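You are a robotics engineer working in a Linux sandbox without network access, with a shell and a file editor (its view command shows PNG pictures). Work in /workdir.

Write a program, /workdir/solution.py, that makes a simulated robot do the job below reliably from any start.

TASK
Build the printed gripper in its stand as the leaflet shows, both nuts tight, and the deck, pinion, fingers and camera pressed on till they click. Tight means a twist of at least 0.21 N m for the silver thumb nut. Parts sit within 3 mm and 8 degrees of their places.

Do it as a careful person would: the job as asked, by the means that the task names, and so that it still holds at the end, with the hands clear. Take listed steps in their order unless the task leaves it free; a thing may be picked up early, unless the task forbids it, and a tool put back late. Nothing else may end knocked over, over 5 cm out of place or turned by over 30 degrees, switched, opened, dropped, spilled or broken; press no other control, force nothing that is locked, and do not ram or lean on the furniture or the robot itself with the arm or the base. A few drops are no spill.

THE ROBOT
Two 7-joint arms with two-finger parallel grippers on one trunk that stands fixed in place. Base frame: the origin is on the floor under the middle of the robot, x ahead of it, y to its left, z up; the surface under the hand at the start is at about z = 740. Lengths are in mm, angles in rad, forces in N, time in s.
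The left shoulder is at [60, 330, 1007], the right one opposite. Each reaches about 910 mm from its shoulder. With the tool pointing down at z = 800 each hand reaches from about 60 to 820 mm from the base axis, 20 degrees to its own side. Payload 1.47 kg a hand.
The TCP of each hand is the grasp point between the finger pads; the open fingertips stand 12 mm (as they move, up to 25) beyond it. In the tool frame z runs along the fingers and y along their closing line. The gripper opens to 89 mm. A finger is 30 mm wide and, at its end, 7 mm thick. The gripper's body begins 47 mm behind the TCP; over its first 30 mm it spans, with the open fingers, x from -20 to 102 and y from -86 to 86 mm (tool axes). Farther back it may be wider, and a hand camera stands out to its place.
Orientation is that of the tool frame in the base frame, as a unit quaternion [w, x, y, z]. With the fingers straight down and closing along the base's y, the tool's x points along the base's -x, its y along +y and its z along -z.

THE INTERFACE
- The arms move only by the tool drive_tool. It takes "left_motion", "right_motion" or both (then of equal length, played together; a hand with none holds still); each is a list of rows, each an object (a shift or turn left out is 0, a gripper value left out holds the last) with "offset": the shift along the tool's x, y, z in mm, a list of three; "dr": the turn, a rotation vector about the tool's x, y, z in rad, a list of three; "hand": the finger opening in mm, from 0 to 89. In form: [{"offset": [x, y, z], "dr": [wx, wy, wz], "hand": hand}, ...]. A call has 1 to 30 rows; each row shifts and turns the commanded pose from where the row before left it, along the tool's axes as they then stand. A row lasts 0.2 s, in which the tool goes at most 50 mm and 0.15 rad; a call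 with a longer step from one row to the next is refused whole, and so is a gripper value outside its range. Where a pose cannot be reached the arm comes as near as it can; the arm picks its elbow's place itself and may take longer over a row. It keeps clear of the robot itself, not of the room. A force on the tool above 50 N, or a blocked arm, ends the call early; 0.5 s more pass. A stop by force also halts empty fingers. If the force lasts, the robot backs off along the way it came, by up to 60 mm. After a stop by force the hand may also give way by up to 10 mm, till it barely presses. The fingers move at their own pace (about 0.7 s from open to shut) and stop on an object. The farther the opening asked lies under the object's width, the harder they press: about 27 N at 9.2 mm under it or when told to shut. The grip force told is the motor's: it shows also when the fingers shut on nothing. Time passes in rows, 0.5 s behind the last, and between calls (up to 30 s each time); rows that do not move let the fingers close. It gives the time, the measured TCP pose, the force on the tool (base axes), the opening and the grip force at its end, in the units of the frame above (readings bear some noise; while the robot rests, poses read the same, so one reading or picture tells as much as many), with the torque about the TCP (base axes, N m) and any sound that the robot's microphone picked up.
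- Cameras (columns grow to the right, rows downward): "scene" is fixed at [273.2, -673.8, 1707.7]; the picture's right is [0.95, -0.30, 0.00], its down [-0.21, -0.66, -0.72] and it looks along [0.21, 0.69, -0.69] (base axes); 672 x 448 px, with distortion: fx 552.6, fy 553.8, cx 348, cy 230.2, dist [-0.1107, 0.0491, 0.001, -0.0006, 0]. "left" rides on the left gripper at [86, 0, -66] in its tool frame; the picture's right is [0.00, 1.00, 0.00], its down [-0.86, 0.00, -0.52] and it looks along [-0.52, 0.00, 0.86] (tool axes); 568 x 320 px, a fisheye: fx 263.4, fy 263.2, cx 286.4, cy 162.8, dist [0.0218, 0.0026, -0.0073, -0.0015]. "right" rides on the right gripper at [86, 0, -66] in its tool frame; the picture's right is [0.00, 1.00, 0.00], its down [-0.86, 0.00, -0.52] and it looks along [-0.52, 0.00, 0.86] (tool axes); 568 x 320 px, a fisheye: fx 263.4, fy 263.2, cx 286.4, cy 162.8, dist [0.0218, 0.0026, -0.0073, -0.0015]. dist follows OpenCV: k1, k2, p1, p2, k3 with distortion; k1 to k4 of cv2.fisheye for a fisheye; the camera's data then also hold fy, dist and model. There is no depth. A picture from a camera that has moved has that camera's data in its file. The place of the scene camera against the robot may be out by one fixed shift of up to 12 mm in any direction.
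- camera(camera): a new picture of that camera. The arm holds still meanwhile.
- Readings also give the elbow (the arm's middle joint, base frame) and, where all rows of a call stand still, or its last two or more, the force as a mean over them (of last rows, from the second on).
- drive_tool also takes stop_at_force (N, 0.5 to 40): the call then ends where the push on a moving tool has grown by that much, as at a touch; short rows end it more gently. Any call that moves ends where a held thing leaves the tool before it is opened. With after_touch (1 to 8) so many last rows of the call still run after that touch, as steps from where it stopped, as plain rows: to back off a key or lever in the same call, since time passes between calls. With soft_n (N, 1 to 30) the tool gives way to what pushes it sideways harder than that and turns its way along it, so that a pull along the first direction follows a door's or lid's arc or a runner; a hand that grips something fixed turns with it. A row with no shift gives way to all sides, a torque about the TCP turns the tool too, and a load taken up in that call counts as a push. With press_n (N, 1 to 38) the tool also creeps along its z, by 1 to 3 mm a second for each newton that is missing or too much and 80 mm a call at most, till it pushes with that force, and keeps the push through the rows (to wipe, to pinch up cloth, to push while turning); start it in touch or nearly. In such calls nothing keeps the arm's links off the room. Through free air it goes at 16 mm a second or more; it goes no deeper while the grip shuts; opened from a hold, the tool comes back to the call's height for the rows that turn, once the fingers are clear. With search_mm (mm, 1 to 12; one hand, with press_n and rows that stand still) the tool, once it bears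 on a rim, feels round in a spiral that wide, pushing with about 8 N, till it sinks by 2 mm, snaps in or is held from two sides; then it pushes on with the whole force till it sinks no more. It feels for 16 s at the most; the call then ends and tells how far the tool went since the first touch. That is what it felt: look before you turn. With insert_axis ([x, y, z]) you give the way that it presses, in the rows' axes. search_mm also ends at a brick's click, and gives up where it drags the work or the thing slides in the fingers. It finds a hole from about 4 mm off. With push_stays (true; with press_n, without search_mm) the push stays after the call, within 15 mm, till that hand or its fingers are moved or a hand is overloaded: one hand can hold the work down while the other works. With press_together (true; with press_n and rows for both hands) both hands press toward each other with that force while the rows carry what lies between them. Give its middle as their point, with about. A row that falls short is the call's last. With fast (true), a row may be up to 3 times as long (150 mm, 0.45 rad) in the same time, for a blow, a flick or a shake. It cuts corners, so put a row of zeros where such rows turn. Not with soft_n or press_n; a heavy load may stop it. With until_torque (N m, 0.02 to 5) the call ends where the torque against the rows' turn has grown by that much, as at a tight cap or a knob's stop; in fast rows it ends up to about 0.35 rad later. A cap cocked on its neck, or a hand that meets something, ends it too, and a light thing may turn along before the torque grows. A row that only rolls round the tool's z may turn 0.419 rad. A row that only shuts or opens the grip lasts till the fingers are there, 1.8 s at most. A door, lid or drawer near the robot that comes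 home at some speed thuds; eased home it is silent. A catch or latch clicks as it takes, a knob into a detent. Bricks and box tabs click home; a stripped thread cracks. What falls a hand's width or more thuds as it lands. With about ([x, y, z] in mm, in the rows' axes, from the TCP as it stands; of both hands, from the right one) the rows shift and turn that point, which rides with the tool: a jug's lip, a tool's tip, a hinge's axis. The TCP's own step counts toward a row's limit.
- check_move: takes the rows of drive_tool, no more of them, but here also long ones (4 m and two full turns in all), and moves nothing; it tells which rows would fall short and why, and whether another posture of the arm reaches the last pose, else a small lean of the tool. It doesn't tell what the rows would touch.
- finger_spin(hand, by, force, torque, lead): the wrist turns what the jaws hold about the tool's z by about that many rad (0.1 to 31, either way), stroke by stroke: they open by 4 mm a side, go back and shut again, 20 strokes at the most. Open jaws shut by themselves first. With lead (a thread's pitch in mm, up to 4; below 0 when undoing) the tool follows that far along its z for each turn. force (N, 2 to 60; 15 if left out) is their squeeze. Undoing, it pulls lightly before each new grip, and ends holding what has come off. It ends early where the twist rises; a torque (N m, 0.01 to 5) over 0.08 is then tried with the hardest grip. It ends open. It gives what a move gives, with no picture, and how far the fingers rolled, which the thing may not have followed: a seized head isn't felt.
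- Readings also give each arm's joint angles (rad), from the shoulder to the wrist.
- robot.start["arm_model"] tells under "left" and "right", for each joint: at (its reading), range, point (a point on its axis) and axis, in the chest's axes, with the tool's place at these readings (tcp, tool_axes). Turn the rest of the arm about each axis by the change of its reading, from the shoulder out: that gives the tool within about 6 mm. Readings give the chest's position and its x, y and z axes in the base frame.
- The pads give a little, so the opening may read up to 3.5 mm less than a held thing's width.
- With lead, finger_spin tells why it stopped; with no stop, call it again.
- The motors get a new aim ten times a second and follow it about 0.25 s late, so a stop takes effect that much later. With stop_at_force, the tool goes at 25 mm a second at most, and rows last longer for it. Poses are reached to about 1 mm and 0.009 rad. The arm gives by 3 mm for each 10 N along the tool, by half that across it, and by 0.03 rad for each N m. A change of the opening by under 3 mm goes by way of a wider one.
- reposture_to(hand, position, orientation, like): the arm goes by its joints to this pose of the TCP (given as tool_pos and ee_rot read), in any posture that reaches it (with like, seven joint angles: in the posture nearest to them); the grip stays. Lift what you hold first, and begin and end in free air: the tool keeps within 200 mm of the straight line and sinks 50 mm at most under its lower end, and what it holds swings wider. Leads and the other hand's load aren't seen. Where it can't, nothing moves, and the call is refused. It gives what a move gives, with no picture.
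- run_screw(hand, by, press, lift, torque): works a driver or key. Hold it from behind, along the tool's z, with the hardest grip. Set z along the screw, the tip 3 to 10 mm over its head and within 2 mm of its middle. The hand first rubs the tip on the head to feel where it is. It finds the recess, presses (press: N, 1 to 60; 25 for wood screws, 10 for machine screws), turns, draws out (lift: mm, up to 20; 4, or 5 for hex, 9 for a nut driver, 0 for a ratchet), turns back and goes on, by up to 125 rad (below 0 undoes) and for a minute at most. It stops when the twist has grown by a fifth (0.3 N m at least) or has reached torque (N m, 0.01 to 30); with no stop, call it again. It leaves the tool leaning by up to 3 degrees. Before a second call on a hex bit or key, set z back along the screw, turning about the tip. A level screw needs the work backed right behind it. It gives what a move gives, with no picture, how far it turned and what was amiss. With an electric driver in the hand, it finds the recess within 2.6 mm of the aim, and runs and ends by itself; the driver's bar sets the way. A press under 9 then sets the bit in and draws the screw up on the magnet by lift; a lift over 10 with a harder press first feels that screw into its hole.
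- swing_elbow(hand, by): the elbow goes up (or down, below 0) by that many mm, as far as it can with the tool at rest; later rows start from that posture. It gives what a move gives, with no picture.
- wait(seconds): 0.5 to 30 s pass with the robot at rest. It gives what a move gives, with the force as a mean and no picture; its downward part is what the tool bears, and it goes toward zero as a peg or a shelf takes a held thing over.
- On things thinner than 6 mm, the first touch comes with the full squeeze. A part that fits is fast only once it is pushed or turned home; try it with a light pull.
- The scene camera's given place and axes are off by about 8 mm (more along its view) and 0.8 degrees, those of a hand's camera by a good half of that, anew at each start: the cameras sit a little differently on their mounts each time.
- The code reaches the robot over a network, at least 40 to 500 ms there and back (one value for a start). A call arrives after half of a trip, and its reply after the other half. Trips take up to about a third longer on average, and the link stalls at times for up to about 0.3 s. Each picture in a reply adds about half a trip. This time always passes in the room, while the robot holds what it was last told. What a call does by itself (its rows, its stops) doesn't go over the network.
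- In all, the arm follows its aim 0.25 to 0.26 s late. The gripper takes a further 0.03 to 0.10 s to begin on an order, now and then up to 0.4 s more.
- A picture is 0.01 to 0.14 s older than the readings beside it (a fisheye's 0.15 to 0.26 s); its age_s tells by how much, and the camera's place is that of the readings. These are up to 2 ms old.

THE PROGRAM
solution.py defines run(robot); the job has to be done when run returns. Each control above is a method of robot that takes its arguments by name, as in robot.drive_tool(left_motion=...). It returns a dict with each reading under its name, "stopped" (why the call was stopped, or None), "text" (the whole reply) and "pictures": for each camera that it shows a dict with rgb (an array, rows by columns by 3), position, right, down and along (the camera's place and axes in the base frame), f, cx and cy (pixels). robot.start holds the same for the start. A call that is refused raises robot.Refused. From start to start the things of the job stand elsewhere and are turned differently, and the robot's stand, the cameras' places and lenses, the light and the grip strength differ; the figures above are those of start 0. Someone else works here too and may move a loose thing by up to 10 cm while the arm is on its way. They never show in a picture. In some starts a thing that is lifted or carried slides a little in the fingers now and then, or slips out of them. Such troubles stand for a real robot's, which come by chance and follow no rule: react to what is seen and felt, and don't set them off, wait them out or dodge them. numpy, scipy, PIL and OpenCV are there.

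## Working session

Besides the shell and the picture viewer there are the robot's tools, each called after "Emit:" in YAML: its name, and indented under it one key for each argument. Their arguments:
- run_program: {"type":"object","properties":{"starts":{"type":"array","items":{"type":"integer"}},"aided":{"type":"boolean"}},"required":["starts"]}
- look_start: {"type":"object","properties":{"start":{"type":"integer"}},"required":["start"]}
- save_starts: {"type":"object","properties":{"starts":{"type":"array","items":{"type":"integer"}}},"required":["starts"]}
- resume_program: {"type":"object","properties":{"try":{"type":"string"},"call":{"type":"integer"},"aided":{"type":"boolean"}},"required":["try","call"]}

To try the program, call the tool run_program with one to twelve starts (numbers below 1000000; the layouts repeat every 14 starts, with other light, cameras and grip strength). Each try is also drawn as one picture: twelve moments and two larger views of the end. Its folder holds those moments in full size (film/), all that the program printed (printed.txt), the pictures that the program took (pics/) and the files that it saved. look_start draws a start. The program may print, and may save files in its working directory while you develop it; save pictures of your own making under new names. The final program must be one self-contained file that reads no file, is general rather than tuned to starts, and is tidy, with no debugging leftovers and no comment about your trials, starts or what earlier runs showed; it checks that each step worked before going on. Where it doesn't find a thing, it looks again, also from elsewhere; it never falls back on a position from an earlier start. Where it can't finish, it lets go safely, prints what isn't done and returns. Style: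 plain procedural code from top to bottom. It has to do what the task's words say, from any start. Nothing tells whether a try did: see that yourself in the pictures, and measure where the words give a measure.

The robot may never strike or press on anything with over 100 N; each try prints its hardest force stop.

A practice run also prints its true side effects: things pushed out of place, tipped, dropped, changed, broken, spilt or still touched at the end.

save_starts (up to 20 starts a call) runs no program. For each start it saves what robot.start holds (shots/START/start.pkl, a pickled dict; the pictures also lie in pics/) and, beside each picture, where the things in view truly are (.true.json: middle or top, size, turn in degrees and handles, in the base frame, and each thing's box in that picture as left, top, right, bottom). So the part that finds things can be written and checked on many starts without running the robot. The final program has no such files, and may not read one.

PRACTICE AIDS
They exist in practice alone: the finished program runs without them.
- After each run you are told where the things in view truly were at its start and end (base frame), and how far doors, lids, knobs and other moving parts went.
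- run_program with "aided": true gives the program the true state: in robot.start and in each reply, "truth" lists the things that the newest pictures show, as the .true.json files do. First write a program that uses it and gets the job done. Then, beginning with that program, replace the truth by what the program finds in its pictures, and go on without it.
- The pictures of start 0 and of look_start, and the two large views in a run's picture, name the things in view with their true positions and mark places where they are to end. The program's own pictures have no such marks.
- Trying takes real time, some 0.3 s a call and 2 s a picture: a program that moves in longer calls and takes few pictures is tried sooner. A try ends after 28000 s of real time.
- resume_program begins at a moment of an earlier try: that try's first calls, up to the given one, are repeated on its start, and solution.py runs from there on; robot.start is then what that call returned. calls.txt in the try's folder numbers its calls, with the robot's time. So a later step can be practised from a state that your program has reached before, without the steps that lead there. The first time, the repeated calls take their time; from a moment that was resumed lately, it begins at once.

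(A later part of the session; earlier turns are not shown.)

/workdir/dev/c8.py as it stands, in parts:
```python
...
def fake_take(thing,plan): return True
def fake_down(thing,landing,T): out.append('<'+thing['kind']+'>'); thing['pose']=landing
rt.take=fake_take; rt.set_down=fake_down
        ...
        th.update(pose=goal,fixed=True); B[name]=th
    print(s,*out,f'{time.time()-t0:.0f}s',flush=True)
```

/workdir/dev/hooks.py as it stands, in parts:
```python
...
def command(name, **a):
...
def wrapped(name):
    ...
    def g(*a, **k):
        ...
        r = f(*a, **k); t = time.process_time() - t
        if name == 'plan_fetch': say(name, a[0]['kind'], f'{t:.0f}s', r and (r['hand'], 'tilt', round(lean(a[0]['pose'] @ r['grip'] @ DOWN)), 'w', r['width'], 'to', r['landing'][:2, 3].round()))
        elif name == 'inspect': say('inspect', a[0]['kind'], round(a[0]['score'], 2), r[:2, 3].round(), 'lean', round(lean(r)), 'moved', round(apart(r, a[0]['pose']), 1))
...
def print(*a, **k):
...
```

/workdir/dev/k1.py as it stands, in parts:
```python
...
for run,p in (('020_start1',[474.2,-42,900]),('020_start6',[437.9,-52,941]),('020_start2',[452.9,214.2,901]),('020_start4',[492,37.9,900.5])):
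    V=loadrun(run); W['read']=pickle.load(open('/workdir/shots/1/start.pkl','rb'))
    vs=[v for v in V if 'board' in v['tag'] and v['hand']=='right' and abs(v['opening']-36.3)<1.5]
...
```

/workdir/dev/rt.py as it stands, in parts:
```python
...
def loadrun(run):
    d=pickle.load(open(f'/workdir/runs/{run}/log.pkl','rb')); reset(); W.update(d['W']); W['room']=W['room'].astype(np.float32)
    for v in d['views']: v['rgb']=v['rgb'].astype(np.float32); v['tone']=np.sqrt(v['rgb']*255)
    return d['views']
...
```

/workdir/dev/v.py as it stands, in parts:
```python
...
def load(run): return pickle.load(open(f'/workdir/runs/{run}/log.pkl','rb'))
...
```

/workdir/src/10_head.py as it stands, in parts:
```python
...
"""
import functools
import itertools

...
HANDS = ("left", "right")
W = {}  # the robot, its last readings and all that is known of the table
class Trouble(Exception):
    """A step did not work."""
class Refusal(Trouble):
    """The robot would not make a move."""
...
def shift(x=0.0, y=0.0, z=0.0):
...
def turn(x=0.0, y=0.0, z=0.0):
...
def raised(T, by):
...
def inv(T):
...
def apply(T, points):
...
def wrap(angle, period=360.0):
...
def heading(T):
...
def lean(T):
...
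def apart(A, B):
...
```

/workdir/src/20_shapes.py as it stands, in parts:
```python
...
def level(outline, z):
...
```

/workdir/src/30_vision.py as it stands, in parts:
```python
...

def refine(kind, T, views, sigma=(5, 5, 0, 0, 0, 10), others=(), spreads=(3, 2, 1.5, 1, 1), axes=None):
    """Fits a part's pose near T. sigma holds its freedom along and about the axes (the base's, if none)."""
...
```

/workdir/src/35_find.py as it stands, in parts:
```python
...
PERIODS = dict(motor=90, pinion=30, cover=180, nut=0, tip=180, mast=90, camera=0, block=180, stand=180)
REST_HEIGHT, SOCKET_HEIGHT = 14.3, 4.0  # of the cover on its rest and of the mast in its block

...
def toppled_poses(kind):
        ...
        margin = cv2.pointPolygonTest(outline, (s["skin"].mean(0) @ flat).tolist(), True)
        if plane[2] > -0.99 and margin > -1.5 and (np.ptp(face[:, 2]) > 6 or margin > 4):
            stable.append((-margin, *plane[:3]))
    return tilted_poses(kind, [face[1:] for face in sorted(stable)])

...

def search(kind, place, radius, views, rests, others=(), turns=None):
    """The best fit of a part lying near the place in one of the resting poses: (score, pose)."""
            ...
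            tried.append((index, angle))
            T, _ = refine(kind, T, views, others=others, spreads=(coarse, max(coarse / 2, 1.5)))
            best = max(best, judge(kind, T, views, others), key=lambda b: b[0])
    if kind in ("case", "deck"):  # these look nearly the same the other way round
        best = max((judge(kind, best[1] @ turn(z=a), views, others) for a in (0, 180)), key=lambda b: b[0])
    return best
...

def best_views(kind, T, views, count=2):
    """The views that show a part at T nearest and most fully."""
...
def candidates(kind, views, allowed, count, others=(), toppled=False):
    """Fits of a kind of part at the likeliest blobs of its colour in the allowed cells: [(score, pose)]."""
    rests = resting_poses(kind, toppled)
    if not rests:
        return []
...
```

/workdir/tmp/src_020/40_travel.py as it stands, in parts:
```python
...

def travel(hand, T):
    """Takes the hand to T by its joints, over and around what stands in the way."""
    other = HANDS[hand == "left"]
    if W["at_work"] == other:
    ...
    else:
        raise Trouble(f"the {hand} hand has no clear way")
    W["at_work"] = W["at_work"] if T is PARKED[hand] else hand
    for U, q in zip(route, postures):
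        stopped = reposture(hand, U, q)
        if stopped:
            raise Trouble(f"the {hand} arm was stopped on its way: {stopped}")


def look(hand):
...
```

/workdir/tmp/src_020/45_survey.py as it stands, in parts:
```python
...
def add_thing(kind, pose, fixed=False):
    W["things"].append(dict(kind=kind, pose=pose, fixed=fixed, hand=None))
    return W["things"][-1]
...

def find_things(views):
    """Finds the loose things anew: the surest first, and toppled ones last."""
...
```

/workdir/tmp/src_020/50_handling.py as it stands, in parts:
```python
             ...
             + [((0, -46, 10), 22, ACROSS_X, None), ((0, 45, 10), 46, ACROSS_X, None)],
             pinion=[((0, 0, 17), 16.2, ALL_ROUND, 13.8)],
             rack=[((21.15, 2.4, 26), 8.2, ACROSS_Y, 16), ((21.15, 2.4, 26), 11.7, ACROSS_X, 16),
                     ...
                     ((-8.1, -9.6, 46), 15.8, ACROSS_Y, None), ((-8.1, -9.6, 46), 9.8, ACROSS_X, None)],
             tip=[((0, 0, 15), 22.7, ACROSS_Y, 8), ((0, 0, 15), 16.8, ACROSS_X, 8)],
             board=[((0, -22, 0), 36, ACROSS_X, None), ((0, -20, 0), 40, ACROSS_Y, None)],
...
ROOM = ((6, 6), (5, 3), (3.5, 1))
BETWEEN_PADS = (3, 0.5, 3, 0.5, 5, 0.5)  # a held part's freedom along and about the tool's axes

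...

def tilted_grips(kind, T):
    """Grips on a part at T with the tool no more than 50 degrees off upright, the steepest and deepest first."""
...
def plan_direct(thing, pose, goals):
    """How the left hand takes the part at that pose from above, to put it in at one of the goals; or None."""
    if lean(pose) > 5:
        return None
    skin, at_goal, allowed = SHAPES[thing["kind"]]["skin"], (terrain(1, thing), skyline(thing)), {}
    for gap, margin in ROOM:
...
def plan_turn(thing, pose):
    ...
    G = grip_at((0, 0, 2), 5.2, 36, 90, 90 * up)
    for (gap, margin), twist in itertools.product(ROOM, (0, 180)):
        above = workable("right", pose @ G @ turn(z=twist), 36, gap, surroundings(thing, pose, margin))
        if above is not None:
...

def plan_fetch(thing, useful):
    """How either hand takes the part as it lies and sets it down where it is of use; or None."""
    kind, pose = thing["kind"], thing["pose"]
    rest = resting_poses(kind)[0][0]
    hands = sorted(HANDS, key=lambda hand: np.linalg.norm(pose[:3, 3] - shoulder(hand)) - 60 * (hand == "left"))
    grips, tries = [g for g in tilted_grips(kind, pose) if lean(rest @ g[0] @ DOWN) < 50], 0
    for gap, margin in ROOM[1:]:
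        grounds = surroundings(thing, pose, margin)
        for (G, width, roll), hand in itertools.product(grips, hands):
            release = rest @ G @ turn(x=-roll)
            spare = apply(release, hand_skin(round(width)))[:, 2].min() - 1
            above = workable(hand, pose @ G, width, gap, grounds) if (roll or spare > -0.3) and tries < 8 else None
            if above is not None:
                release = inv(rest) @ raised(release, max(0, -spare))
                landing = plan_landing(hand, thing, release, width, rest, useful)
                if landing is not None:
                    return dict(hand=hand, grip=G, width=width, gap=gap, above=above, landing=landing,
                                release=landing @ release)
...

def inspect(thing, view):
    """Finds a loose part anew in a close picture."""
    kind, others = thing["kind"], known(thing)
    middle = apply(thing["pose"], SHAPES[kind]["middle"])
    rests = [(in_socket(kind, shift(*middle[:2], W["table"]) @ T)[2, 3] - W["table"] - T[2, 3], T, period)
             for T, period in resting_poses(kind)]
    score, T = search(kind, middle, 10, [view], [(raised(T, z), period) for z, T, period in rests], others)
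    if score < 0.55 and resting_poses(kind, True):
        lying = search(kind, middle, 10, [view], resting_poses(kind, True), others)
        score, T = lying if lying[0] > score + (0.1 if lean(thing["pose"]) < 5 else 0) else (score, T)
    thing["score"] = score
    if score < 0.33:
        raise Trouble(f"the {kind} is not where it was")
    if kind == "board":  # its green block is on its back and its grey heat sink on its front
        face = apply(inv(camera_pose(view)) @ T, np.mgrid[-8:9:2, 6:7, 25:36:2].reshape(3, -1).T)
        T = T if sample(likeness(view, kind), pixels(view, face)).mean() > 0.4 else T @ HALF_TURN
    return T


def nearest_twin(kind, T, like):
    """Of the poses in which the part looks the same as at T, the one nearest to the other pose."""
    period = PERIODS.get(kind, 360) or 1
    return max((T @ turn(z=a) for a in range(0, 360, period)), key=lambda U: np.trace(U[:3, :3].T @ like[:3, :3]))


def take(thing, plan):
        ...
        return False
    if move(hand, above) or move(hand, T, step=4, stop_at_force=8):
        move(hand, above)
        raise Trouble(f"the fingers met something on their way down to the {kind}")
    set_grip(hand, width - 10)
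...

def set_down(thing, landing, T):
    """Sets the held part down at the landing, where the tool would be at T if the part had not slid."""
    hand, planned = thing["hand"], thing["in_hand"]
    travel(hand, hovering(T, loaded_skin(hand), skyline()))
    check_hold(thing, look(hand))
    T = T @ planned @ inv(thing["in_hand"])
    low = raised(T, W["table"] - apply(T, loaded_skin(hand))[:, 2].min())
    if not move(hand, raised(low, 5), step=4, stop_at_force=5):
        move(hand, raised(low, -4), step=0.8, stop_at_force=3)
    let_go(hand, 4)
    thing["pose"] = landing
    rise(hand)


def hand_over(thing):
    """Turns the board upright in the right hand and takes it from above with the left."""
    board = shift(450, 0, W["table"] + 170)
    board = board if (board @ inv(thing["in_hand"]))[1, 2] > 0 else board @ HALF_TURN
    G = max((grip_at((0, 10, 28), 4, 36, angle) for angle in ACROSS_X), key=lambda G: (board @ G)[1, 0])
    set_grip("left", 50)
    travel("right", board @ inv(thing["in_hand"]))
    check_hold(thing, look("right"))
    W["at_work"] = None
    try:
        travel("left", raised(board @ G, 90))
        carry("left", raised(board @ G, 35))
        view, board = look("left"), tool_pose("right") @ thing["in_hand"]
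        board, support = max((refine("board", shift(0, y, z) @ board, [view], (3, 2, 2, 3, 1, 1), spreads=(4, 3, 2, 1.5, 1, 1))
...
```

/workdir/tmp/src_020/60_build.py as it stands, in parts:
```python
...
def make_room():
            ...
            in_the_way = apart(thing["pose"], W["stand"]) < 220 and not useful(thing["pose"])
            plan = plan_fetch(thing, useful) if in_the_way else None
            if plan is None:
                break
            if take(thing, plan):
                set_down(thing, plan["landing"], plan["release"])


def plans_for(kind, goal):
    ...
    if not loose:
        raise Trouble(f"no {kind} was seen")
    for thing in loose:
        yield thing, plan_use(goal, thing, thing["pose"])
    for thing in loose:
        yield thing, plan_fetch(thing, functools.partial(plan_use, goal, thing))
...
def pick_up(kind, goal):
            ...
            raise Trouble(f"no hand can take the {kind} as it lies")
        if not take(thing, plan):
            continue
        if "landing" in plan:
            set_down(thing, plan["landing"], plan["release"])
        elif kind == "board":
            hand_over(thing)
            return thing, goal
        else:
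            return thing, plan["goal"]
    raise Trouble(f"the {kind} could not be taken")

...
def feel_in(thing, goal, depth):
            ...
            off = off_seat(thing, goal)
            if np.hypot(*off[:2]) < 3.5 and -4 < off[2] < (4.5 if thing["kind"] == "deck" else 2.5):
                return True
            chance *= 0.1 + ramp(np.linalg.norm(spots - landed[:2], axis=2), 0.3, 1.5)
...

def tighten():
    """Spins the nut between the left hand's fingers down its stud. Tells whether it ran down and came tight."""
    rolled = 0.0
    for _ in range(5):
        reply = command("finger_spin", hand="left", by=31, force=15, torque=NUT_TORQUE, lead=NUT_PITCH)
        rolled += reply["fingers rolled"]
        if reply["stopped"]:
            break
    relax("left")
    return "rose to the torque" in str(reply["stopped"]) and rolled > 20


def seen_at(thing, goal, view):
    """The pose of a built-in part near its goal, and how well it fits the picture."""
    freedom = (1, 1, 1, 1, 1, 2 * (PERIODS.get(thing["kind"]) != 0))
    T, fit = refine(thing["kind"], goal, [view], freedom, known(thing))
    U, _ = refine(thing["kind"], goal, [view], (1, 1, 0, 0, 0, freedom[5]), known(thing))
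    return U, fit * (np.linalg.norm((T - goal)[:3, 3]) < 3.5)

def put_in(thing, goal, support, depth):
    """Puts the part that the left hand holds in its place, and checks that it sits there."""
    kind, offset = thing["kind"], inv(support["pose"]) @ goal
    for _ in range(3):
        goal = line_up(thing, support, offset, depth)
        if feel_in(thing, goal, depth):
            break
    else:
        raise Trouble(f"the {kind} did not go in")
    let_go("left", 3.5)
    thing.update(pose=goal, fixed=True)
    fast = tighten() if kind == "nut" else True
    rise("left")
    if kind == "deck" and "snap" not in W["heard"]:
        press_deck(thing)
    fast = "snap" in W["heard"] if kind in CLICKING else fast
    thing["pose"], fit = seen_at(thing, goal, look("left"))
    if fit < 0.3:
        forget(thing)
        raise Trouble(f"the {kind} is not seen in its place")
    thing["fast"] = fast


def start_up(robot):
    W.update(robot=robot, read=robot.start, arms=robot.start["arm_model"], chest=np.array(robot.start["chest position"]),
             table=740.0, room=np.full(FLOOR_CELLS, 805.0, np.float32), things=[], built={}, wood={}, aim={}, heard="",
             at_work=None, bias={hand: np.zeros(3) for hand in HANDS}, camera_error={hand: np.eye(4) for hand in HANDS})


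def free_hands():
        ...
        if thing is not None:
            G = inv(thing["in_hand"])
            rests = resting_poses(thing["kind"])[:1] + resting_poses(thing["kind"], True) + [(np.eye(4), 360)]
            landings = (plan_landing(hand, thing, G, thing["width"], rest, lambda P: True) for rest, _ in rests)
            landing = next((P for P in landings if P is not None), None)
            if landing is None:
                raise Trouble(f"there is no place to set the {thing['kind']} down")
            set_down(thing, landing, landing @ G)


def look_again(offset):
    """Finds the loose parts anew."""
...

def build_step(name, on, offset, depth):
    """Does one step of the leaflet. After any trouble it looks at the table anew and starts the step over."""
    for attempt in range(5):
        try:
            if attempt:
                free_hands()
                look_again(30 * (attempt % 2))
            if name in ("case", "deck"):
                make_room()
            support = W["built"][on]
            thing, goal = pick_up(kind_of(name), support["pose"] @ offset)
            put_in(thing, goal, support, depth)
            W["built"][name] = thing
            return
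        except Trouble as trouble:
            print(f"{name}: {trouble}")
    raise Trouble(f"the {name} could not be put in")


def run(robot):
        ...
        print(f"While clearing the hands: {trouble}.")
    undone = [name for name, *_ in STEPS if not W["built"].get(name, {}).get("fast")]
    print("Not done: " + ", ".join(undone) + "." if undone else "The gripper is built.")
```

```bash
cd /workdir; cat > dev/ed.py <<'E'
def sub(f,a,b,n=1):
    f='/workdir/src/'+f; s=open(f).read(); assert s.count(a)>=1,(f,a); assert n==0 or s.count(a)==n,(f,a,s.count(a)); open(f,'w').write(s.replace(a,b))
def fn(f,name,new):
    """replace a top-level function (up to the next top-level statement)"""
    import re
    f='/workdir/src/'+f; s=open(f).read(); a=s.index('\ndef '+name+'(')+1; m=re.compile(r'\n\n\n(?=\S)|\n*\Z').search(s,a)
    open(f,'w').write(s[:a]+new.strip('\n')+(s[m.start():] if s[m.start():].strip() else '\n'))
E
cd dev; python3 - <<'E'
from ed import *
sub('35_find.py','margin > -1.5 and (np.ptp(face[:, 2]) > 6 or margin > 4)','margin > -3.5 and (np.ptp(face[:, 2]) > 6 or cv2.contourArea(outline) > 100)')
sub('35_find.py','[face[1:] for face in sorted(stable)])','[face[1:] for face in sorted(stable)])[:7]')
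sub('35_find.py','''REST_HEIGHT, SOCKET''','''FLAT, FREE = (5, 5, 0, 0, 0, 10), (5, 5, 5, 10, 10, 10)  # a part's freedom on the table, and anywhere
REST_HEIGHT, SOCKET''')
sub('35_find.py','def search(kind, place, radius, views, rests, others=(), turns=None):','def search(kind, place, radius, views, rests, others=(), turns=None, freedom=FLAT):')
sub('35_find.py','''            T, _ = refine(kind, T, views, others=others, spreads=(coarse, max(coarse / 2, 1.5)))
            best = max(best, judge(kind, T, views, others), key=lambda b: b[0])''','''            T, _ = refine(kind, T, views, freedom, others, (coarse, max(coarse / 2, 1.5)))
            best = max(best, judge(kind, T, views, others, freedom), key=lambda b: b[0])''')
sub('35_find.py','turn(z=a), views, others) for a','turn(z=a), views, others, freedom) for a')
fn('35_find.py','judge','''
def judge(kind, T, views, others=(), freedom=FLAT):
    """Refines a part's pose and scores it by edges and colour: (score, pose)."""
    T, support = refine(kind, T, views, freedom, others, (2, 1.5, 1, 1))
    return support * np.sqrt(np.mean([colour_match(kind, T, v, others) for v in views])), T


def explained(kind, T, view, others=()):
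    """The share of the picture's edges within a part's outline that are edges of its shape at T."""
    strength = np.linalg.norm([cv2.Sobel(view["tone"], cv2.CV_32F, *d) / 8 for d in ((1, 0), (0, 1))], axis=(0, 3))
    strength = ramp(strength, 3, 12) * cv2.dilate(silhouette(kind, T, view), np.ones((3, 3)))
    points, along = visible_edges(kind, T, view, others)
    uv = pixels(view, apply(inv(camera_pose(view)) @ T, np.vstack([points + d * along for d in (-0.6, 0, 0.6)])))
    drawn = np.zeros(strength.shape, np.uint8)
    drawn[tuple(np.round(uv[in_picture(view, uv, 2)]).astype(int).T[::-1])] = 1
    return strength[cv2.dilate(drawn, np.ones((3, 3))) > 0].sum() / (strength.sum() + 1)
''')
sub('30_vision.py','def refine(kind, T, views, sigma=(5, 5, 0, 0, 0, 10), others=()','def refine(kind, T, views, sigma, others=()')
fn('35_find.py','best_views','''
def best_views(kind, T, views, count=2, others=()):
    """The views that show a part at T nearest and most fully."""
    merit = [shown(kind, T, v, others) ** 3 / np.linalg.norm(camera_pose(v)[:3, 3] - T[:3, 3]) for v in views]
    return [views[i] for i in np.argsort(merit)[::-1][:count] if merit[i] > 0.4 * max(merit)]
''')
sub('35_find.py','''    rests = resting_poses(kind, toppled)
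''','''    rests = toppled_poses(kind)[::-1] if toppled else resting_poses(kind)
''')
# travel
sub('40_travel.py','''        raise Trouble(f"the {hand} hand has no clear way")''','''        raise Refusal(f"the {hand} hand has no clear way")''')
sub('40_travel.py','''        stopped = reposture(hand, U, q)
        if stopped:
            raise Trouble(f"the {hand} arm was stopped on its way: {stopped}")
''','''        swing(hand, U, q)
''')
sub('40_travel.py','''def travel(hand, T):''','''def swing(hand, T, q, splits=3):
    """Takes the arm to T and the joint angles q, in halves if the robot won't go there at once."""
    try:
        stopped = reposture(hand, T, q)
    except Refusal:
        if not splits:
            raise
        half = (joints_of(hand) + q) / 2
        swing(hand, forward(hand, half)[0], half, splits - 1)
        return swing(hand, T, q, splits - 1)
    if stopped:
        raise Trouble(f"the {hand} arm was stopped on its way: {stopped}")


def travel(hand, T):''')
sub('40_travel.py','''            travel(hand, T)
            return look(hand)
    return None''','''            with contextlib.suppress(Refusal):
                travel(hand, T)
                return look(hand)
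    return None


def nearer_hands(point):
    return sorted(HANDS, key=lambda hand: np.linalg.norm(point - shoulder(hand)) - 60 * (hand == "left"))


def views_around(point, distance, yaws):
    """Close pictures of a point from several sides."""
    for hand in nearer_hands(point):
        set_grip(hand, 89)
        views = [look_at(hand, point, distance, [(yaw, -10), (yaw, 5), (yaw, 25)]) for yaw in yaws]
        if any(views):
            return list(filter(None, views))
    raise Trouble("no camera gets a close look")
''')
sub('10_head.py','import functools\n','import contextlib\nimport functools\n')
E
cat >> ../src/45_survey.py <<'E'


def study(thing):
    """Finds out from all sides how a part lies that may have toppled. Forgets it if it isn't there."""
    kind, others = thing["kind"], known(thing)
    middle = apply(thing["pose"], SHAPES[kind]["middle"])
    views = views_around(middle, 175, (270, 180, 90))
    fits = [search(kind, middle, 14, views, [rest], others) for rest in rests_at(kind, middle) + toppled_poses(kind)]
    score, T = max(fits, key=lambda f: f[0] * np.mean([explained(kind, f[1], v, others) for v in views]))
    thing.update(pose=T, score=score)
    if score < 0.3:
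        forget(thing)


def colour_peaks(kind, views):
    """The places on and around the gripper that show the kind's colour from most sides."""
    grid = apply(W["stand"], np.mgrid[-132:133:4, -112:113:4, 6:140:4].transpose(1, 2, 3, 0))
    total = 0.0
    for view in views:
        like = likeness(view, kind)
        for other, T in known():
            mask = silhouette(other, T, view)
            if mask.any() and like[mask > 0].mean() > 0.3:
                like[cv2.dilate(mask, np.ones((5, 5))) > 0] = 0
        uv = pixels(view, apply(inv(camera_pose(view)), grid))
        total = total + sample(like, uv) * in_picture(view, uv) / len(views)
    total = ndimage.gaussian_filter(total ** 2, np.sort(SHAPES[kind]["size"])[1] / 16)
    peaks = np.argwhere((total == ndimage.maximum_filter(total, 7)) & (total > 0.02))
    return [grid[tuple(p)] for p in sorted(peaks, key=lambda p: -total[tuple(p)])[:3]]


def find_fallen(kind, goal):
    """Looks for a lost part on and around the gripper, at any tilt."""
    views, others = views_around(W["stand"][:3, 3] + [0, 0, 60], 215, range(30, 360, 60)), known()
    fits = [judge(kind, raised(goal, z), best_views(kind, goal, views, 3, others) or views, others, FREE)
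            for z in range(0, 45, 4)]
    directions = sorted((d for d in itertools.product((-1, 0, 1), repeat=3) if any(d)), key=np.linalg.norm)
    tilts = tilted_poses(kind, [d / np.linalg.norm(d) for d in directions])
    for place in colour_peaks(kind, views):
        rests = [(raised(T, place[2] - W["table"] - apply(T, SHAPES[kind]["middle"])[2]), period) for T, period in tilts]
        near = best_views(kind, shift(*place[:2], W["table"]) @ rests[0][0], views, 3, others) or views
        fits.append(search(kind, place, 10, near, rests, others, freedom=FREE))
    for score, T in sorted(fits, key=lambda f: -f[0]):
        middle = apply(T, SHAPES[kind]["middle"])
        if score > 0.3 and all(np.linalg.norm(apply(U, SHAPES[k]["middle"]) - middle) > 10 for k, U in others if k == kind):
            add_thing(kind, T).update(score=score, perched=True)
            return
E
python3 - <<'E'
from ed import *
sub('45_survey.py','''def find_things(views):''','''def rests_at(kind, place):
    """A part's resting poses at that place, where the mast may stand in its block."""
    base = shift(*place[:2], W["table"])
    return [(inv(base) @ in_socket(kind, base @ T), period) for T, period in resting_poses(kind)]


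def find_things(views):''')
sub('45_survey.py','fixed=fixed, hand=None))','fixed=fixed, hand=None, perched=False))')
sub('50_handling.py','''pinion=[((0, 0, 17), 16.2, ALL_ROUND, 13.8)],''','''pinion=[((0, 0, 17), 16.2, ALL_ROUND, 13.8), ((0, 0, 6), 27.6, ALL_ROUND, None)],''')
sub('50_handling.py','''BETWEEN_PADS =''','''MOST_TILT = 63  # of the tool, off upright
BETWEEN_PADS =''')
fn('50_handling.py','tilted_grips','''
def slant_of(T):
    """How far the fingers' closing line is off level."""
    return abs(np.degrees(np.arcsin(T[2, 1])))


def tilted_grips(kind, T):
    """Grips on a part at T, the steepest and deepest first: (grip, width, roll)."""
    frame = turn(x=-90 * (kind == "board"))
    plate, toppled = kind in ("board", "cover"), kind != "board" and lean(T) > 5
    depths = (12, 9, 6, 3) + (2, 0, -3) * plate  # plates and low parts can be held by the pads' corners
    asides, rolls = ((0, 5, 9, 13), (0,)) if toppled else ((0,), (0, 5, -5, 10, -10, 14, -14))
    grips = []
    for (point, width, angles, _), pitch, roll in itertools.product(GRIPS[kind], range(-165, 181, 15), rolls):
        lever = np.linalg.norm((apply(frame, point) - SHAPES[kind]["middle"])[:2])
        for angle in angles:
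            U = T @ frame @ grip_at(point, 0, width, angle, pitch, roll)
            tilt, slant = lean(U @ DOWN), slant_of(U)
            if tilt > (MOST_TILT if toppled else 50) or slant > (40 if toppled else 15):
                continue
            for beyond, aside in itertools.product(depths, asides):
                bite = beyond + (beyond < 3) * 16 * abs(U[2, 0]) - width / 2 * np.sin(np.radians(roll))
                if bite > (3 if kind == "board" else 1):
                    G = inv(T) @ U @ shift(aside * np.sign(U[2, 0]), 0, beyond)
                    cost = tilt + 3 * slant + 3 * abs(roll) - 2 * beyond + 2 * aside + 0.2 * lever
                    grips.append((cost, G, width, roll))
    return [g[1:] for g in sorted(grips, key=lambda g: g[0])]
'''.replace('np.radians(roll))','np.radians(abs(roll)))'))
sub('50_handling.py','''    if lean(pose) > 5:
        return None
    skin,''','''    if lean(pose) > 5:
        return None
    skin,''')
sub('50_handling.py','''    for (gap, margin), twist in itertools.product(ROOM, (0, 180)):
''','''    twists = sorted((0, 180), key=lambda twist: (G @ turn(z=twist))[2, 0])  # best with the camera under the board
    for (gap, margin), twist in itertools.product(ROOM, twists):
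''')
fn('50_handling.py','plan_landing','''
def drop_at(T, width):
    """How far over the table a part has to be let go, for the fingertips at T (with the table at 0) to stay off it."""
    return max(0.0, 1 - apply(T, hand_skin(round(width)))[:, 2].min())


def plan_landing(hand, thing, G, width, rest, useful):
    """A useful pose on the table for the part, and the tool's pose for leaving it there; or None."""
    G = inv(rest) @ raised(rest @ G, drop_at(rest @ G, width))
    skin, grounds, tries = SHAPES[thing["kind"]]["skin"], (terrain(8, thing), skyline(thing)), 0
    for x, y in free_spots(thing):
        poses = [shift(x, y, W["table"]) @ turn(z=angle) @ rest for angle in range(0, 360, 30)]
        for P in sorted(poses, key=lambda P: abs(wrap(heading(P @ G) - heading(thing["pose"] @ G)))):
            if (tries < 12 and headroom(apply(P, skin), grounds[0]) > -1
                    and workable(hand, P @ G, width, 4, grounds, apply(inv(G), skin)) is not None):
                if useful(P):
                    return P, P @ G
                tries += 1
    return None


def upright_rests(kind):
    return [laid(kind, turn(x=angle)) for angle in ((90, -90) if kind == "board" else (0,))]


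def side_rests(kind):
    step = 30 if PERIODS.get(kind) in (0, 30) else 90
    return [laid(kind, turn(y=90) @ turn(z=angle)) for angle in range(0, 360, step)]


def ways_to_fetch(thing, pose, rests):
    """The ways a hand can take the part at that pose and then hold it in one of the resting poses."""
    grips = []
    for (G, width, roll), rest in itertools.product(tilted_grips(thing["kind"], pose), rests):
        release = G @ turn(x=-roll)
        most = np.inf if roll else 3 if lean(pose @ inv(rest)) > 5 else 0.3
        if (lean(rest @ G @ DOWN) < MOST_TILT and slant_of(rest @ release) < 5
                and drop_at(rest @ release, width) < most and drop_at(raised(pose @ G, -W["table"]), width) < 0.3):
            grips.append((G, width, release, rest))
    for gap, margin in ROOM[1:]:
        grounds = surroundings(thing, pose, margin)
        for (G, width, release, rest), hand in itertools.product(grips, nearer_hands(pose[:3, 3])):
            above = workable(hand, pose @ G, width, gap, grounds)
            if above is not None:
                yield dict(hand=hand, grip=G, width=width, gap=gap, above=above, release=release, rest=rest)
''')
fn('50_handling.py','plan_fetch','''
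def plan_fetch(thing, useful):
    """How either hand takes the part as it lies and sets it down where it is of use; or None.

    A toppled part that can't be set upright at once is first laid on its side.
    """
    kind, pose = thing["kind"], thing["pose"]
    stages = [(upright_rests(kind), useful)]
    if kind != "board" and lean(pose) > 5:
        stages.append((side_rests(kind), lambda P: any(ways_to_fetch(thing, P, upright_rests(kind)))))
    for rests, test in stages:
        for plan in itertools.islice(ways_to_fetch(thing, pose, rests), 8):
            landing = plan_landing(plan["hand"], thing, plan["release"], plan["width"], plan["rest"], test)
            if landing is not None:
                return dict(plan, landing=landing)
    return None
''')
fn('50_handling.py','inspect','''
def inspect(thing, view):
    """Finds a loose part anew in a close picture."""
    kind, T, others = thing["kind"], thing["pose"], known(thing)
    middle = apply(T, SHAPES[kind]["middle"])
    if thing["perched"]:
        score, T = judge(kind, T, [view], others, (2, 2, 0.5, 2, 2, 3))
    elif kind != "board" and lean(T) > 5:
        score, T = search(kind, middle, 10, [view], [(laid(kind, T @ shift(*-apply(inv(T), np.zeros(3)))), 360)], others,
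                          turns=np.arange(-30, 31, 7.5))
    else:
        score, T = search(kind, middle, 10, [view], rests_at(kind, middle), others)
        if score < 0.55 and toppled_poses(kind):
            lying, _ = search(kind, middle, 10, [view], toppled_poses(kind), others)
            score *= lying < score + 0.1
    thing["score"] = score
    if score < 0.33:
        W["fallen"].add(kind)
        raise Trouble(f"the {kind} is not as it was")
    if kind == "board":  # its green block is on its back and its grey heat sink on its front
        up = np.sign(T[2, 1])
        face = apply(inv(camera_pose(view)) @ T, np.mgrid[-8:9:2, 6:7, 25:36:2].reshape(3, -1).T * [1, up, 1])
        T = T if (sample(likeness(view, kind), pixels(view, face)).mean() > 0.4) == (up > 0) else T @ HALF_TURN
    return T
'''.replace('laid(kind, T @ shift(*-apply(inv(T), np.zeros(3))))','shift(*-middle[:2], -W["table"]) @ T'))
sub('50_handling.py','''    if move(hand, above) or move(hand, T, step=4, stop_at_force=8):
        move(hand, above)
''','''    if move(hand, above) or move(hand, T, step=4, stop_at_force=8) and tool_pose(hand)[2, 3] > T[2, 3] + 3:
        move(hand, above)
        W["fallen"].add(kind)
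''')
sub('50_handling.py','''        move(hand, above)
        raise Trouble(f"the fingers did not''','''        move(hand, above)
        W["fallen"].add(kind)
        raise Trouble(f"the fingers did not''')
fn('50_handling.py','set_down','''
def set_down(thing, landing, T):
    """Sets the held part down at the landing, where the tool would be at T if the part had not slid."""
    hand, planned = thing["hand"], thing["in_hand"]
    travel(hand, hovering(T, loaded_skin(hand), skyline()))
    check_hold(thing, look(hand))
    T = T @ planned @ inv(thing["in_hand"])
    low = raised(T, W["table"] - apply(T, loaded_skin(hand))[:, 2].min())
    if not move(hand, raised(low, 5), step=4, stop_at_force=5):
        move(hand, raised(low, -4), step=0.8, stop_at_force=3)
    early = tool_pose(hand)[2, 3] - low[2, 3]
    if early > 15:
        add_thing("block", shift(*landing[:2, 3], W["table"] + early))
        raise Trouble(f"something lies where the {thing['kind']} was to be set down")
    let_go(hand, 4)
    thing.update(pose=landing, perched=False)
    rise(hand)


def fetch(thing, plan):
    """Takes a part and sets it down as planned."""
    doubtful = thing["perched"] or thing["kind"] != "board" and lean(thing["pose"]) > 5
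    if take(thing, plan):
        set_down(thing, *plan["landing"])
        if doubtful:
            study(thing)
''')
sub('60_build.py','''            if take(thing, plan):
                set_down(thing, plan["landing"], plan["release"])
''','''            fetch(thing, plan)
''')
sub('60_build.py','''        raise Trouble(f"no {kind} was seen")
''','''        raise Trouble(f"no {kind} was seen")
    for thing in [t for t in W["things"] if t["perched"]]:
        yield thing, plan_fetch(thing, lambda P: True)
''')
sub('60_build.py','''        if not take(thing, plan):
            continue
        if "landing" in plan:
            set_down(thing, plan["landing"], plan["release"])
        elif kind == "board":
            hand_over(thing)
            return thing, goal
        else:
            return thing, plan["goal"]
''','''        if "landing" in plan:
            fetch(thing, plan)
        elif take(thing, plan):
            if kind == "board":
                hand_over(thing)
            return thing, plan.get("goal", goal)
''')
sub('60_build.py','''            if np.hypot(*off[:2]) < 3.5 and -4 < off[2] < (4.5 if thing["kind"] == "deck" else 2.5):
''','''            if "snap" in W["heard"] or np.hypot(*off[:2]) < 3.5 and -4 < off[2] < (4.5 if thing["kind"] == "deck" else 2.5):
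''')
fn('60_build.py','tighten','''
def tighten():
    """Spins the nut between the left hand's fingers down its stud. One that doesn't run down and come tight is undone."""
    rolled = 0.0
    for _ in range(5):
        reply = command("finger_spin", hand="left", by=31, force=15, torque=NUT_TORQUE, lead=NUT_PITCH)
        rolled += reply["fingers rolled"]
        if reply["stopped"]:
            break
    relax("left")
    if "rose to the torque" in str(reply["stopped"]) and rolled > 20:
        return True
    command("finger_spin", hand="left", by=-min(rolled + 4, 31), force=40, torque=2 * NUT_TORQUE, lead=-NUT_PITCH)
    relax("left")
    set_grip("left", 36)
    return False
''')
fn('60_build.py','put_in','''
def put_in(thing, goal, support, depth):
    """Puts the part that the left hand holds in its place, and checks that it sits there."""
    kind, offset = thing["kind"], inv(support["pose"]) @ goal
    for _ in range(3):
        goal = line_up(thing, support, offset, depth)
        if feel_in(thing, goal, depth):
            break
    else:
        W["fallen"].add(kind)
        raise Trouble(f"the {kind} did not go in")
    let_go("left", 3.5)
    thing.update(pose=goal, fixed=True, perched=False)
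    tight = kind == "nut" and tighten()
    rise("left")
    if kind == "deck" and "snap" not in W["heard"]:
        press_deck(thing)
    felt = tight or "snap" in W["heard"]
    pose, fit = seen_at(thing, goal, [look("left")])
    if fit < 0.3 and not felt:
        pose, fit = seen_at(thing, goal, views_around(goal[:3, 3] + [0, 0, 15], 190, (270, 180, 90)))
    if not felt and (fit < 0.3 or kind == "nut"):
        forget(thing)
        W["fallen"].add(kind)
        raise Trouble(f"the {kind} does not sit in its place")
    thing.update(pose=pose if fit >= 0.3 else goal, done=felt or kind not in CLICKING)
''')
fn('60_build.py','seen_at','''
def seen_at(thing, goal, views):
    """The pose of a built-in part near its goal, and how well it fits the pictures."""
    freedom = (1, 1, 1, 1, 1, 2 * (PERIODS.get(thing["kind"]) != 0))
    T, fit = refine(thing["kind"], goal, views, freedom, known(thing))
    U, _ = refine(thing["kind"], goal, views, (1, 1, 0, 0, 0, freedom[5]), known(thing))
    return U, fit * (np.linalg.norm((T - goal)[:3, 3]) < 3.5)
''')
sub('60_build.py','built={}, wood={}, aim={}, heard="",\n             at_work=None,','built={}, fallen=set(), wood={},\n             aim={}, heard="", at_work=None,')
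sub('60_build.py',' camera_error={hand: np.eye(4) for hand in HANDS})','\n             camera_error={hand: np.eye(4) for hand in HANDS})')
sub('60_build.py','''            G = inv(thing["in_hand"])
            rests = resting_poses(thing["kind"])[:1] + resting_poses(thing["kind"], True) + [(np.eye(4), 360)]
            landings = (plan_landing(hand, thing, G, thing["width"], rest, lambda P: True) for rest, _ in rests)
            landing = next((P for P in landings if P is not None), None)
            if landing is None:
                raise Trouble(f"there is no place to set the {thing['kind']} down")
            set_down(thing, landing, landing @ G)
''','''            kind, G = thing["kind"], inv(thing["in_hand"])
            as_held = tool_pose(hand) @ thing["in_hand"]
            rests = upright_rests(kind) + side_rests(kind) + [laid(kind, shift(*-as_held[:3, 3]) @ as_held)]
            landings = (plan_landing(hand, thing, G, thing["width"], rest, lambda P: True)
                        for rest in rests if lean(rest @ G @ DOWN) < MOST_TILT)
            landing = next(filter(None, landings), None)
            if landing is None:
                raise Trouble(f"there is no place to set the {kind} down")
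            set_down(thing, *landing)
''')
fn('60_build.py','look_again','''
def look_again(offset, kind, goal):
    """Finds the loose parts anew, and has a close look at those that may have fallen."""
    for hand in HANDS:
        set_grip(hand, 89)
    find_things(survey_views(offset))
    for thing in [t for k in LAST_STEP for t in loose_parts(k)]:
        if thing["kind"] in W["fallen"] or thing["kind"] != "board" and lean(thing["pose"]) > 5:
            study(thing)
    if missing(kind) > 0:
        find_fallen(kind, goal)
    W["fallen"] = {k for k in W["fallen"] if missing(k) > 0}
''')
fn('60_build.py','build_step','''
def build_step(name, on, offset, depth):
    """Does one step of the leaflet. After any trouble it looks at the table anew and starts the step over."""
    kind, support = kind_of(name), W["built"][on]
    for attempt in range(7):
        try:
            if attempt:
                free_hands()
                look_again(30 * (attempt % 2), kind, support["pose"] @ offset)
            if name in ("case", "deck"):
                make_room()
            thing, goal = pick_up(kind, support["pose"] @ offset)
            put_in(thing, goal, support, depth)
            W["built"][name] = thing
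            return
        except Trouble as trouble:
            print(f"{name}: {trouble}")
    raise Trouble(f"the {name} could not be put in")
''')
sub('60_build.py','.get("fast")','.get("done")')
E
grep -n "refine(" ../src/*.py | cut -c1-170; sed -i 's/get("fast")/get("done", W["built"].get(name, {}).get("fast"))/' x2.py; sed -i "s/r\['landing'\]\[:2, 3\].round()/r['landing'][0][:2, 3].round(), 'lean', round(lean(r['landing'][0]))/" hooks.py
```

```text
../src/30_vision.py:129:def refine(kind, T, views, sigma, others=(), spreads=(3, 2, 1.5, 1, 1), axes=None):
../src/35_find.py:181:            T, _ = refine(kind, T, views, freedom, others, (coarse, max(coarse / 2, 1.5)))
../src/35_find.py:190:    T, support = refine(kind, T, views, freedom, others, (2, 1.5, 1, 1))
../src/45_survey.py:9:        fits.append(refine("stand", T, [view], (3, 3, 3, 0.2, 0.2, 1), spreads=(2, 2, 1.5, 1, 1, 1)))
../src/50_handling.py:257:    hold(thing, refine(kind, thing["pose"], [view], freedom, known(thing))[0], width, view)
../src/50_handling.py:265:    seen = inv(view["tool"]) @ refine(thing["kind"], pose, [view], BETWEEN_PADS, axes=view["tool"])[0]
../src/50_handling.py:273:    fits = [(0.003 * abs(z), *refine(kind, tool @ shift(z=z) @ inv(tool) @ T, [view], (0, 0.5, 2, 0.5, 0, 0.5), axes=tool))
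../src/50_handling.py:276:              *refine(kind, pads @ shift(x, 0, z) @ turn(y=angle) @ inv(pads) @ T, [view], BETWEEN_PADS, axes=tool))
../src/50_handling.py:339:        board, support = max((refine("board", shift(0, y, z) @ board, [view], (3, 2, 2, 3, 1, 1), spreads=(4, 3, 2, 1.5, 1, 1))
../src/50_handling.py:353:    hold(thing, refine("board", view["tool"] @ inv(G), [view], (2, 1, 0, 0.5, 0, 0.5), axes=view["tool"])[0], 36, view)
../src/60_build.py:129:    T, fit = refine(support["kind"], support["pose"], [view], freedom, others, (3, 2, 1.5, 1, 1))
../src/60_build.py:219:    T, fit = refine(thing["kind"], goal, views, freedom, known(thing))
../src/60_build.py:220:    U, _ = refine(thing["kind"], goal, views, (1, 1, 0, 0, 0, freedom[5]), known(thing))
```

```bash
cd /workdir/dev; python3 - <<'E'
from ed import *
sub('50_handling.py','''        up = np.sign(T[2, 1])
        face = apply(inv(camera_pose(view)) @ T, np.mgrid[-8:9:2, 6:7, 25:36:2].reshape(3, -1).T * [1, up, 1])
        T = T if (sample(likeness(view, kind), pixels(view, face)).mean() > 0.4) == (up > 0) else T @ HALF_TURN
''','''        face = apply(inv(camera_pose(view)) @ T, np.mgrid[-8:9:2, 6:7, 25:36:2].reshape(3, -1).T)
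        T = T if sample(likeness(view, kind), pixels(view, face)).mean() > 0.4 else T @ HALF_TURN
''')
E
sed -i "s/v\['rgb'\]=v\['rgb'\].astype(np.float32); v\['tone'\]=np.sqrt(v\['rgb'\]\*255)/v['tone']=np.sqrt(v['rgb'].astype(np.float32)*255)/; s/W\['room'\]=W\['room'\].astype(np.float32)$/W['room']=W['room'].astype(np.float32); W.setdefault('fallen',set()); [t.setdefault('perched',False) for t in W['things']]/" rt.py
cat > k3.py <<'E'
"""offline: chains of fetches for toppled parts"""
from rt import *
import time,gzip,sys
rng=np.random.default_rng(int(sys.argv[1])); run=sys.argv[2]
names=[s[0] for s in STEPS]
for i,(name,on,off,depth) in enumerate(STEPS):
    kind=kind_of(name)
    if not toppled_poses(kind) or name.startswith(('left','front')): continue
    f=glob.glob(f"/workdir/runs/{run}/state_*_{(['ready']+names)[i].replace(' ','')}.pkl.gz")[0]
    out=[]
    for rest,_ in toppled_poses(kind):
        W.update(pickle.load(gzip.open(f))); W['room']=W['room'].astype(np.float32); grown_room.cache_clear(); W['read']=pickle.load(open('/workdir/shots/1/start.pkl','rb'))
        for t in W['things']: t['perched']=False
        th=loose_parts(kind)[0]; goal=W['built'][on]['pose']@off; g=terrain(5,th)
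        while 1:
            th['pose']=shift(*W['stand'][:2,3]+rng.uniform(-150,110,2),W['table'])@turn(z=rng.uniform(0,360))@rest
            if headroom(apply(th['pose'],SHAPES[kind]['skin']),g)>-1: break
        t0=time.time(); s=f"{lean(th['pose']):.0f}@{apply(inv(W['stand']),th['pose'][:3,3])[:2].round().astype(int).tolist()}"
        for _ in range(3):
            if plan_use(goal,th,th['pose']): s+=' ok'; break
            p=plan_fetch(th,functools.partial(plan_use,goal,th))
            if p is None: s+=' NONE'; break
            P,R=p['landing']; s+=f" {p['hand'][0]}{lean(th['pose']@p['grip']@DOWN):.0f}/{lean(R@DOWN):.0f}"; th['pose']=P
        out.append(s+f' {time.time()-t0:.0f}s')
    print(kind,' | '.join(out),flush=True)
E
sed -i 's/def fake_down(thing,landing,T): out/def fake_down(thing,landing,T): out/; s/th\[.pose.\]=p\[.landing.\]/th["pose"]=p["landing"][0]/; s/W\[.read.\]=pickle/[t.setdefault("perched",False) for t in W["things"]]; W["read"]=pickle/' c8.py
(timeout 560 python3 c8.py 0 1 2 3 4 5 6 7 8 9 10 11 > ../tmp/c8.txt 2>&1 &) ; timeout 560 python3 k3.py 0 020_start6; cat ../tmp/c8.txt | cut -c1-250
```

```text
case 90@[-74, -166] l30/60 ok 1s | 90@[-62, 69] l0/0 l30/60 ok 1s | 90@[118, 76] r30/60 ok 1s | 90@[44, -95] l30/60 ok 1s | 165@[-29, -114] l15/60 l30/60 ok 1s | 164@[-34, 109] l29/45 l30/60 ok 1s | 180@[-66, -128] l30/60 l30/60 ok 1s
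motor 90@[100, 29] l0/0 l30/60 ok 1s | 90@[115, -70] NONE 0s | 127@[-24, -144] NONE 1s | 120@[-98, -10] l0/30 l30/60 ok 1s
deck 90@[15, 93] r60/30 ok 1s | 90@[-103, 76] l0/0 l60/30 ok 2s | 90@[-109, 60] l0/0 l60/30 ok 2s | 90@[-112, -123] l60/30 ok 1s | 160@[55, -127] l25/45 r60/30 ok 2s | 90@[-75, 85] NONE 1s | 90@[-106, 100] NONE 1s
pinion 180@[86, 74] NONE 5s | 116@[-90, -39] l27/30 l60/30 ok 5s | 90@[6, 109] l0/0 l60/30 ok 4s
rack 90@[-7, -108] NONE 0s | 90@[1, -131] NONE 21s | 100@[57, -121] l5/15 l30/60 ok 2s | 148@[133, 47] l2/60 l30/60 ok 1s | 146@[124, -138] NONE 1s | 90@[18, -132] l30/60 ok 0s | 90@[-118, -109] NONE 0s
nut 180@[51, 67] NONE 3s | 65@[-52, 119] l5/60 ok 1s | 90@[-46, -68] l60/30 ok 1s
finger 90@[45, -150] l0/0 l60/30 ok 3s | 90@[-10, 103] r30/60 ok 1s | 117@[7, 71] l3/30 l30/60 ok 2s | 113@[142, 19] l7/30 l30/60 ok 2s | 90@[39, -105] l30/60 ok 1s | 90@[-54, 80] l0/0 l30/60 ok 1s
tip 90@[1, 71] l0/0 r60/30 ok 1s | 90@[113, -49] l30/60 ok 0s | 180@[-39, -117] NONE 0s
mast 90@[-86, -73] l30/60 ok 0s
camera 180@[98, 96] r60/30 l60/30 ok 4s | 90@[99, -153] r60/30 ok 1s
0 <rack> <cover> room3s case motor room1s deck pinion rack rack cover nut nut finger finger tip tip board [mast r t15] mast camera 7s
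1 <rack> <cover> <tip> room3s case motor room1s deck pinion rack rack cover nut [nut r t0] nut finger [finger r t0] finger tip tip board [mast r t0] mast camera 9s
2 room1s case [motor l t15] motor room1s deck pinion rack rack cover nut nut finger [finger r t30] finger tip tip board mast camera 5s
3 <cover> room2s case motor room1s deck pinion rack rack cover nut [nut r t0] nut finger [finger r t0] finger tip tip board [mast r t15] mast [camera r t0] camera 8s
4 <rack> <cover> <camera> room4s case motor room1s deck pinion rack rack cover nut nut finger finger [tip r t0] tip [tip r t0] tip [board r t15] board mast camera 9s
5 <cover> <nut> <tip> <board> room7s case motor room1s deck pinion rack rack cover nut nut finger finger tip [tip r t0] tip board [mast r t15] mast camera 11s
6 <cover> room2s case motor room1s deck pinion rack rack cover nut nut finger finger tip tip board [mast r t0] mast camera 6s
7 <cover> <finger> room3s case motor room1s deck pinion rack rack cover nut [nut r t0] nut finger finger tip tip board [mast r t0] mast camera 9s
```

```bash
cd /workdir/dev; python3 - <<'E'
from ed import *
sub('50_handling.py','depths = (12, 9, 6, 3) + (2, 0, -3) * plate  #','depths = (12, 9, 6, 3) + (2, 0, -3) * plate + (1.5,) * toppled  #')
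sub('50_handling.py','slant > (40 if toppled','slant > (46 if toppled')
sub('50_handling.py','''((0, 0, 15), 16.8, ACROSS_X, 8)],''','''((0, 0, 15), 16.8, ACROSS_X, 8),
                  ((0, 0, 8), 22.7, ACROSS_Y, None), ((0, 0, 8), 16.8, ACROSS_X, None)],''')
sub('50_handling.py','''    A toppled part that can't be set upright at once is first laid on its side.
''','''    A toppled part that can't be set upright at once is first laid on its side, or just taken into the open.
''')
sub('50_handling.py','''        stages.append((side_rests(kind), lambda P: any(ways_to_fetch(thing, P, upright_rests(kind)))))
''','''        stages += [(side_rests(kind), lambda P: any(ways_to_fetch(thing, P, upright_rests(kind)))),
                   ([laid(kind, shift(*-pose[:3, 3]) @ pose)], lambda P: apart(P, pose) > 40)]
''')
E
sed -i 's/for _ in range(3):/for _ in range(4):/' k3.py; (timeout 560 python3 k3.py 1 020_start1 > ../tmp/k3.txt &); timeout 560 python3 k3.py 0 020_start6; sleep 20; cat ../tmp/k3.txt; tail -4 ../tmp/c8.txt | grep -c NONE
```

```text
0Traceback (most recent call last):
  File "/workdir/dev/k3.py", line 21, in <module>
    p=plan_fetch(th,functools.partial(plan_use,goal,th))
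  File "/workdir/src/50_handling.py", line 198, in plan_fetch
    for plan in itertools.islice(ways_to_fetch(thing, pose, rests), 8):
                ~~~~~~~~~~~~~~~~^^^^^^^^^^^^^^^^^^^^^^^^^^^^^^^^^^^^^^
  File "/workdir/src/50_handling.py", line 173, in ways_to_fetch
    for (G, width, roll), rest in itertools.product(tilted_grips(thing["kind"], pose), rests):
                                                    ~~~~~~~~~~~~^^^^^^^^^^^^^^^^^^^^^
  File "/workdir/src/50_handling.py", line 50, in tilted_grips
    depths = (12, 9, 6, 3) + (2, 0, -3) * plate + (1.5,) * toppled  # plates and low parts can be held by the pads' corners
                                                  ~~~~~~~^~~~~~~~~
TypeError: can't multiply sequence by non-int of type 'numpy.bool'
Traceback (most recent call last):
  File "/workdir/dev/k3.py", line 21, in <module>
    p=plan_fetch(th,functools.partial(plan_use,goal,th))
  File "/workdir/src/50_handling.py", line 198, in plan_fetch
    for plan in itertools.islice(ways_to_fetch(thing, pose, rests), 8):
                ~~~~~~~~~~~~~~~~^^^^^^^^^^^^^^^^^^^^^^^^^^^^^^^^^^^^^^
  File "/workdir/src/50_handling.py", line 173, in ways_to_fetch
    for (G, width, roll), rest in itertools.product(tilted_grips(thing["kind"], pose), rests):
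                                                    ~~~~~~~~~~~~^^^^^^^^^^^^^^^^^^^^^
  File "/workdir/src/50_handling.py", line 50, in tilted_grips
    depths = (12, 9, 6, 3) + (2, 0, -3) * plate + (1.5,) * toppled  # plates and low parts can be held by the pads' corners
                                                  ~~~~~~~^~~~~~~~~
TypeError: can't multiply sequence by non-int of type 'numpy.bool'
```

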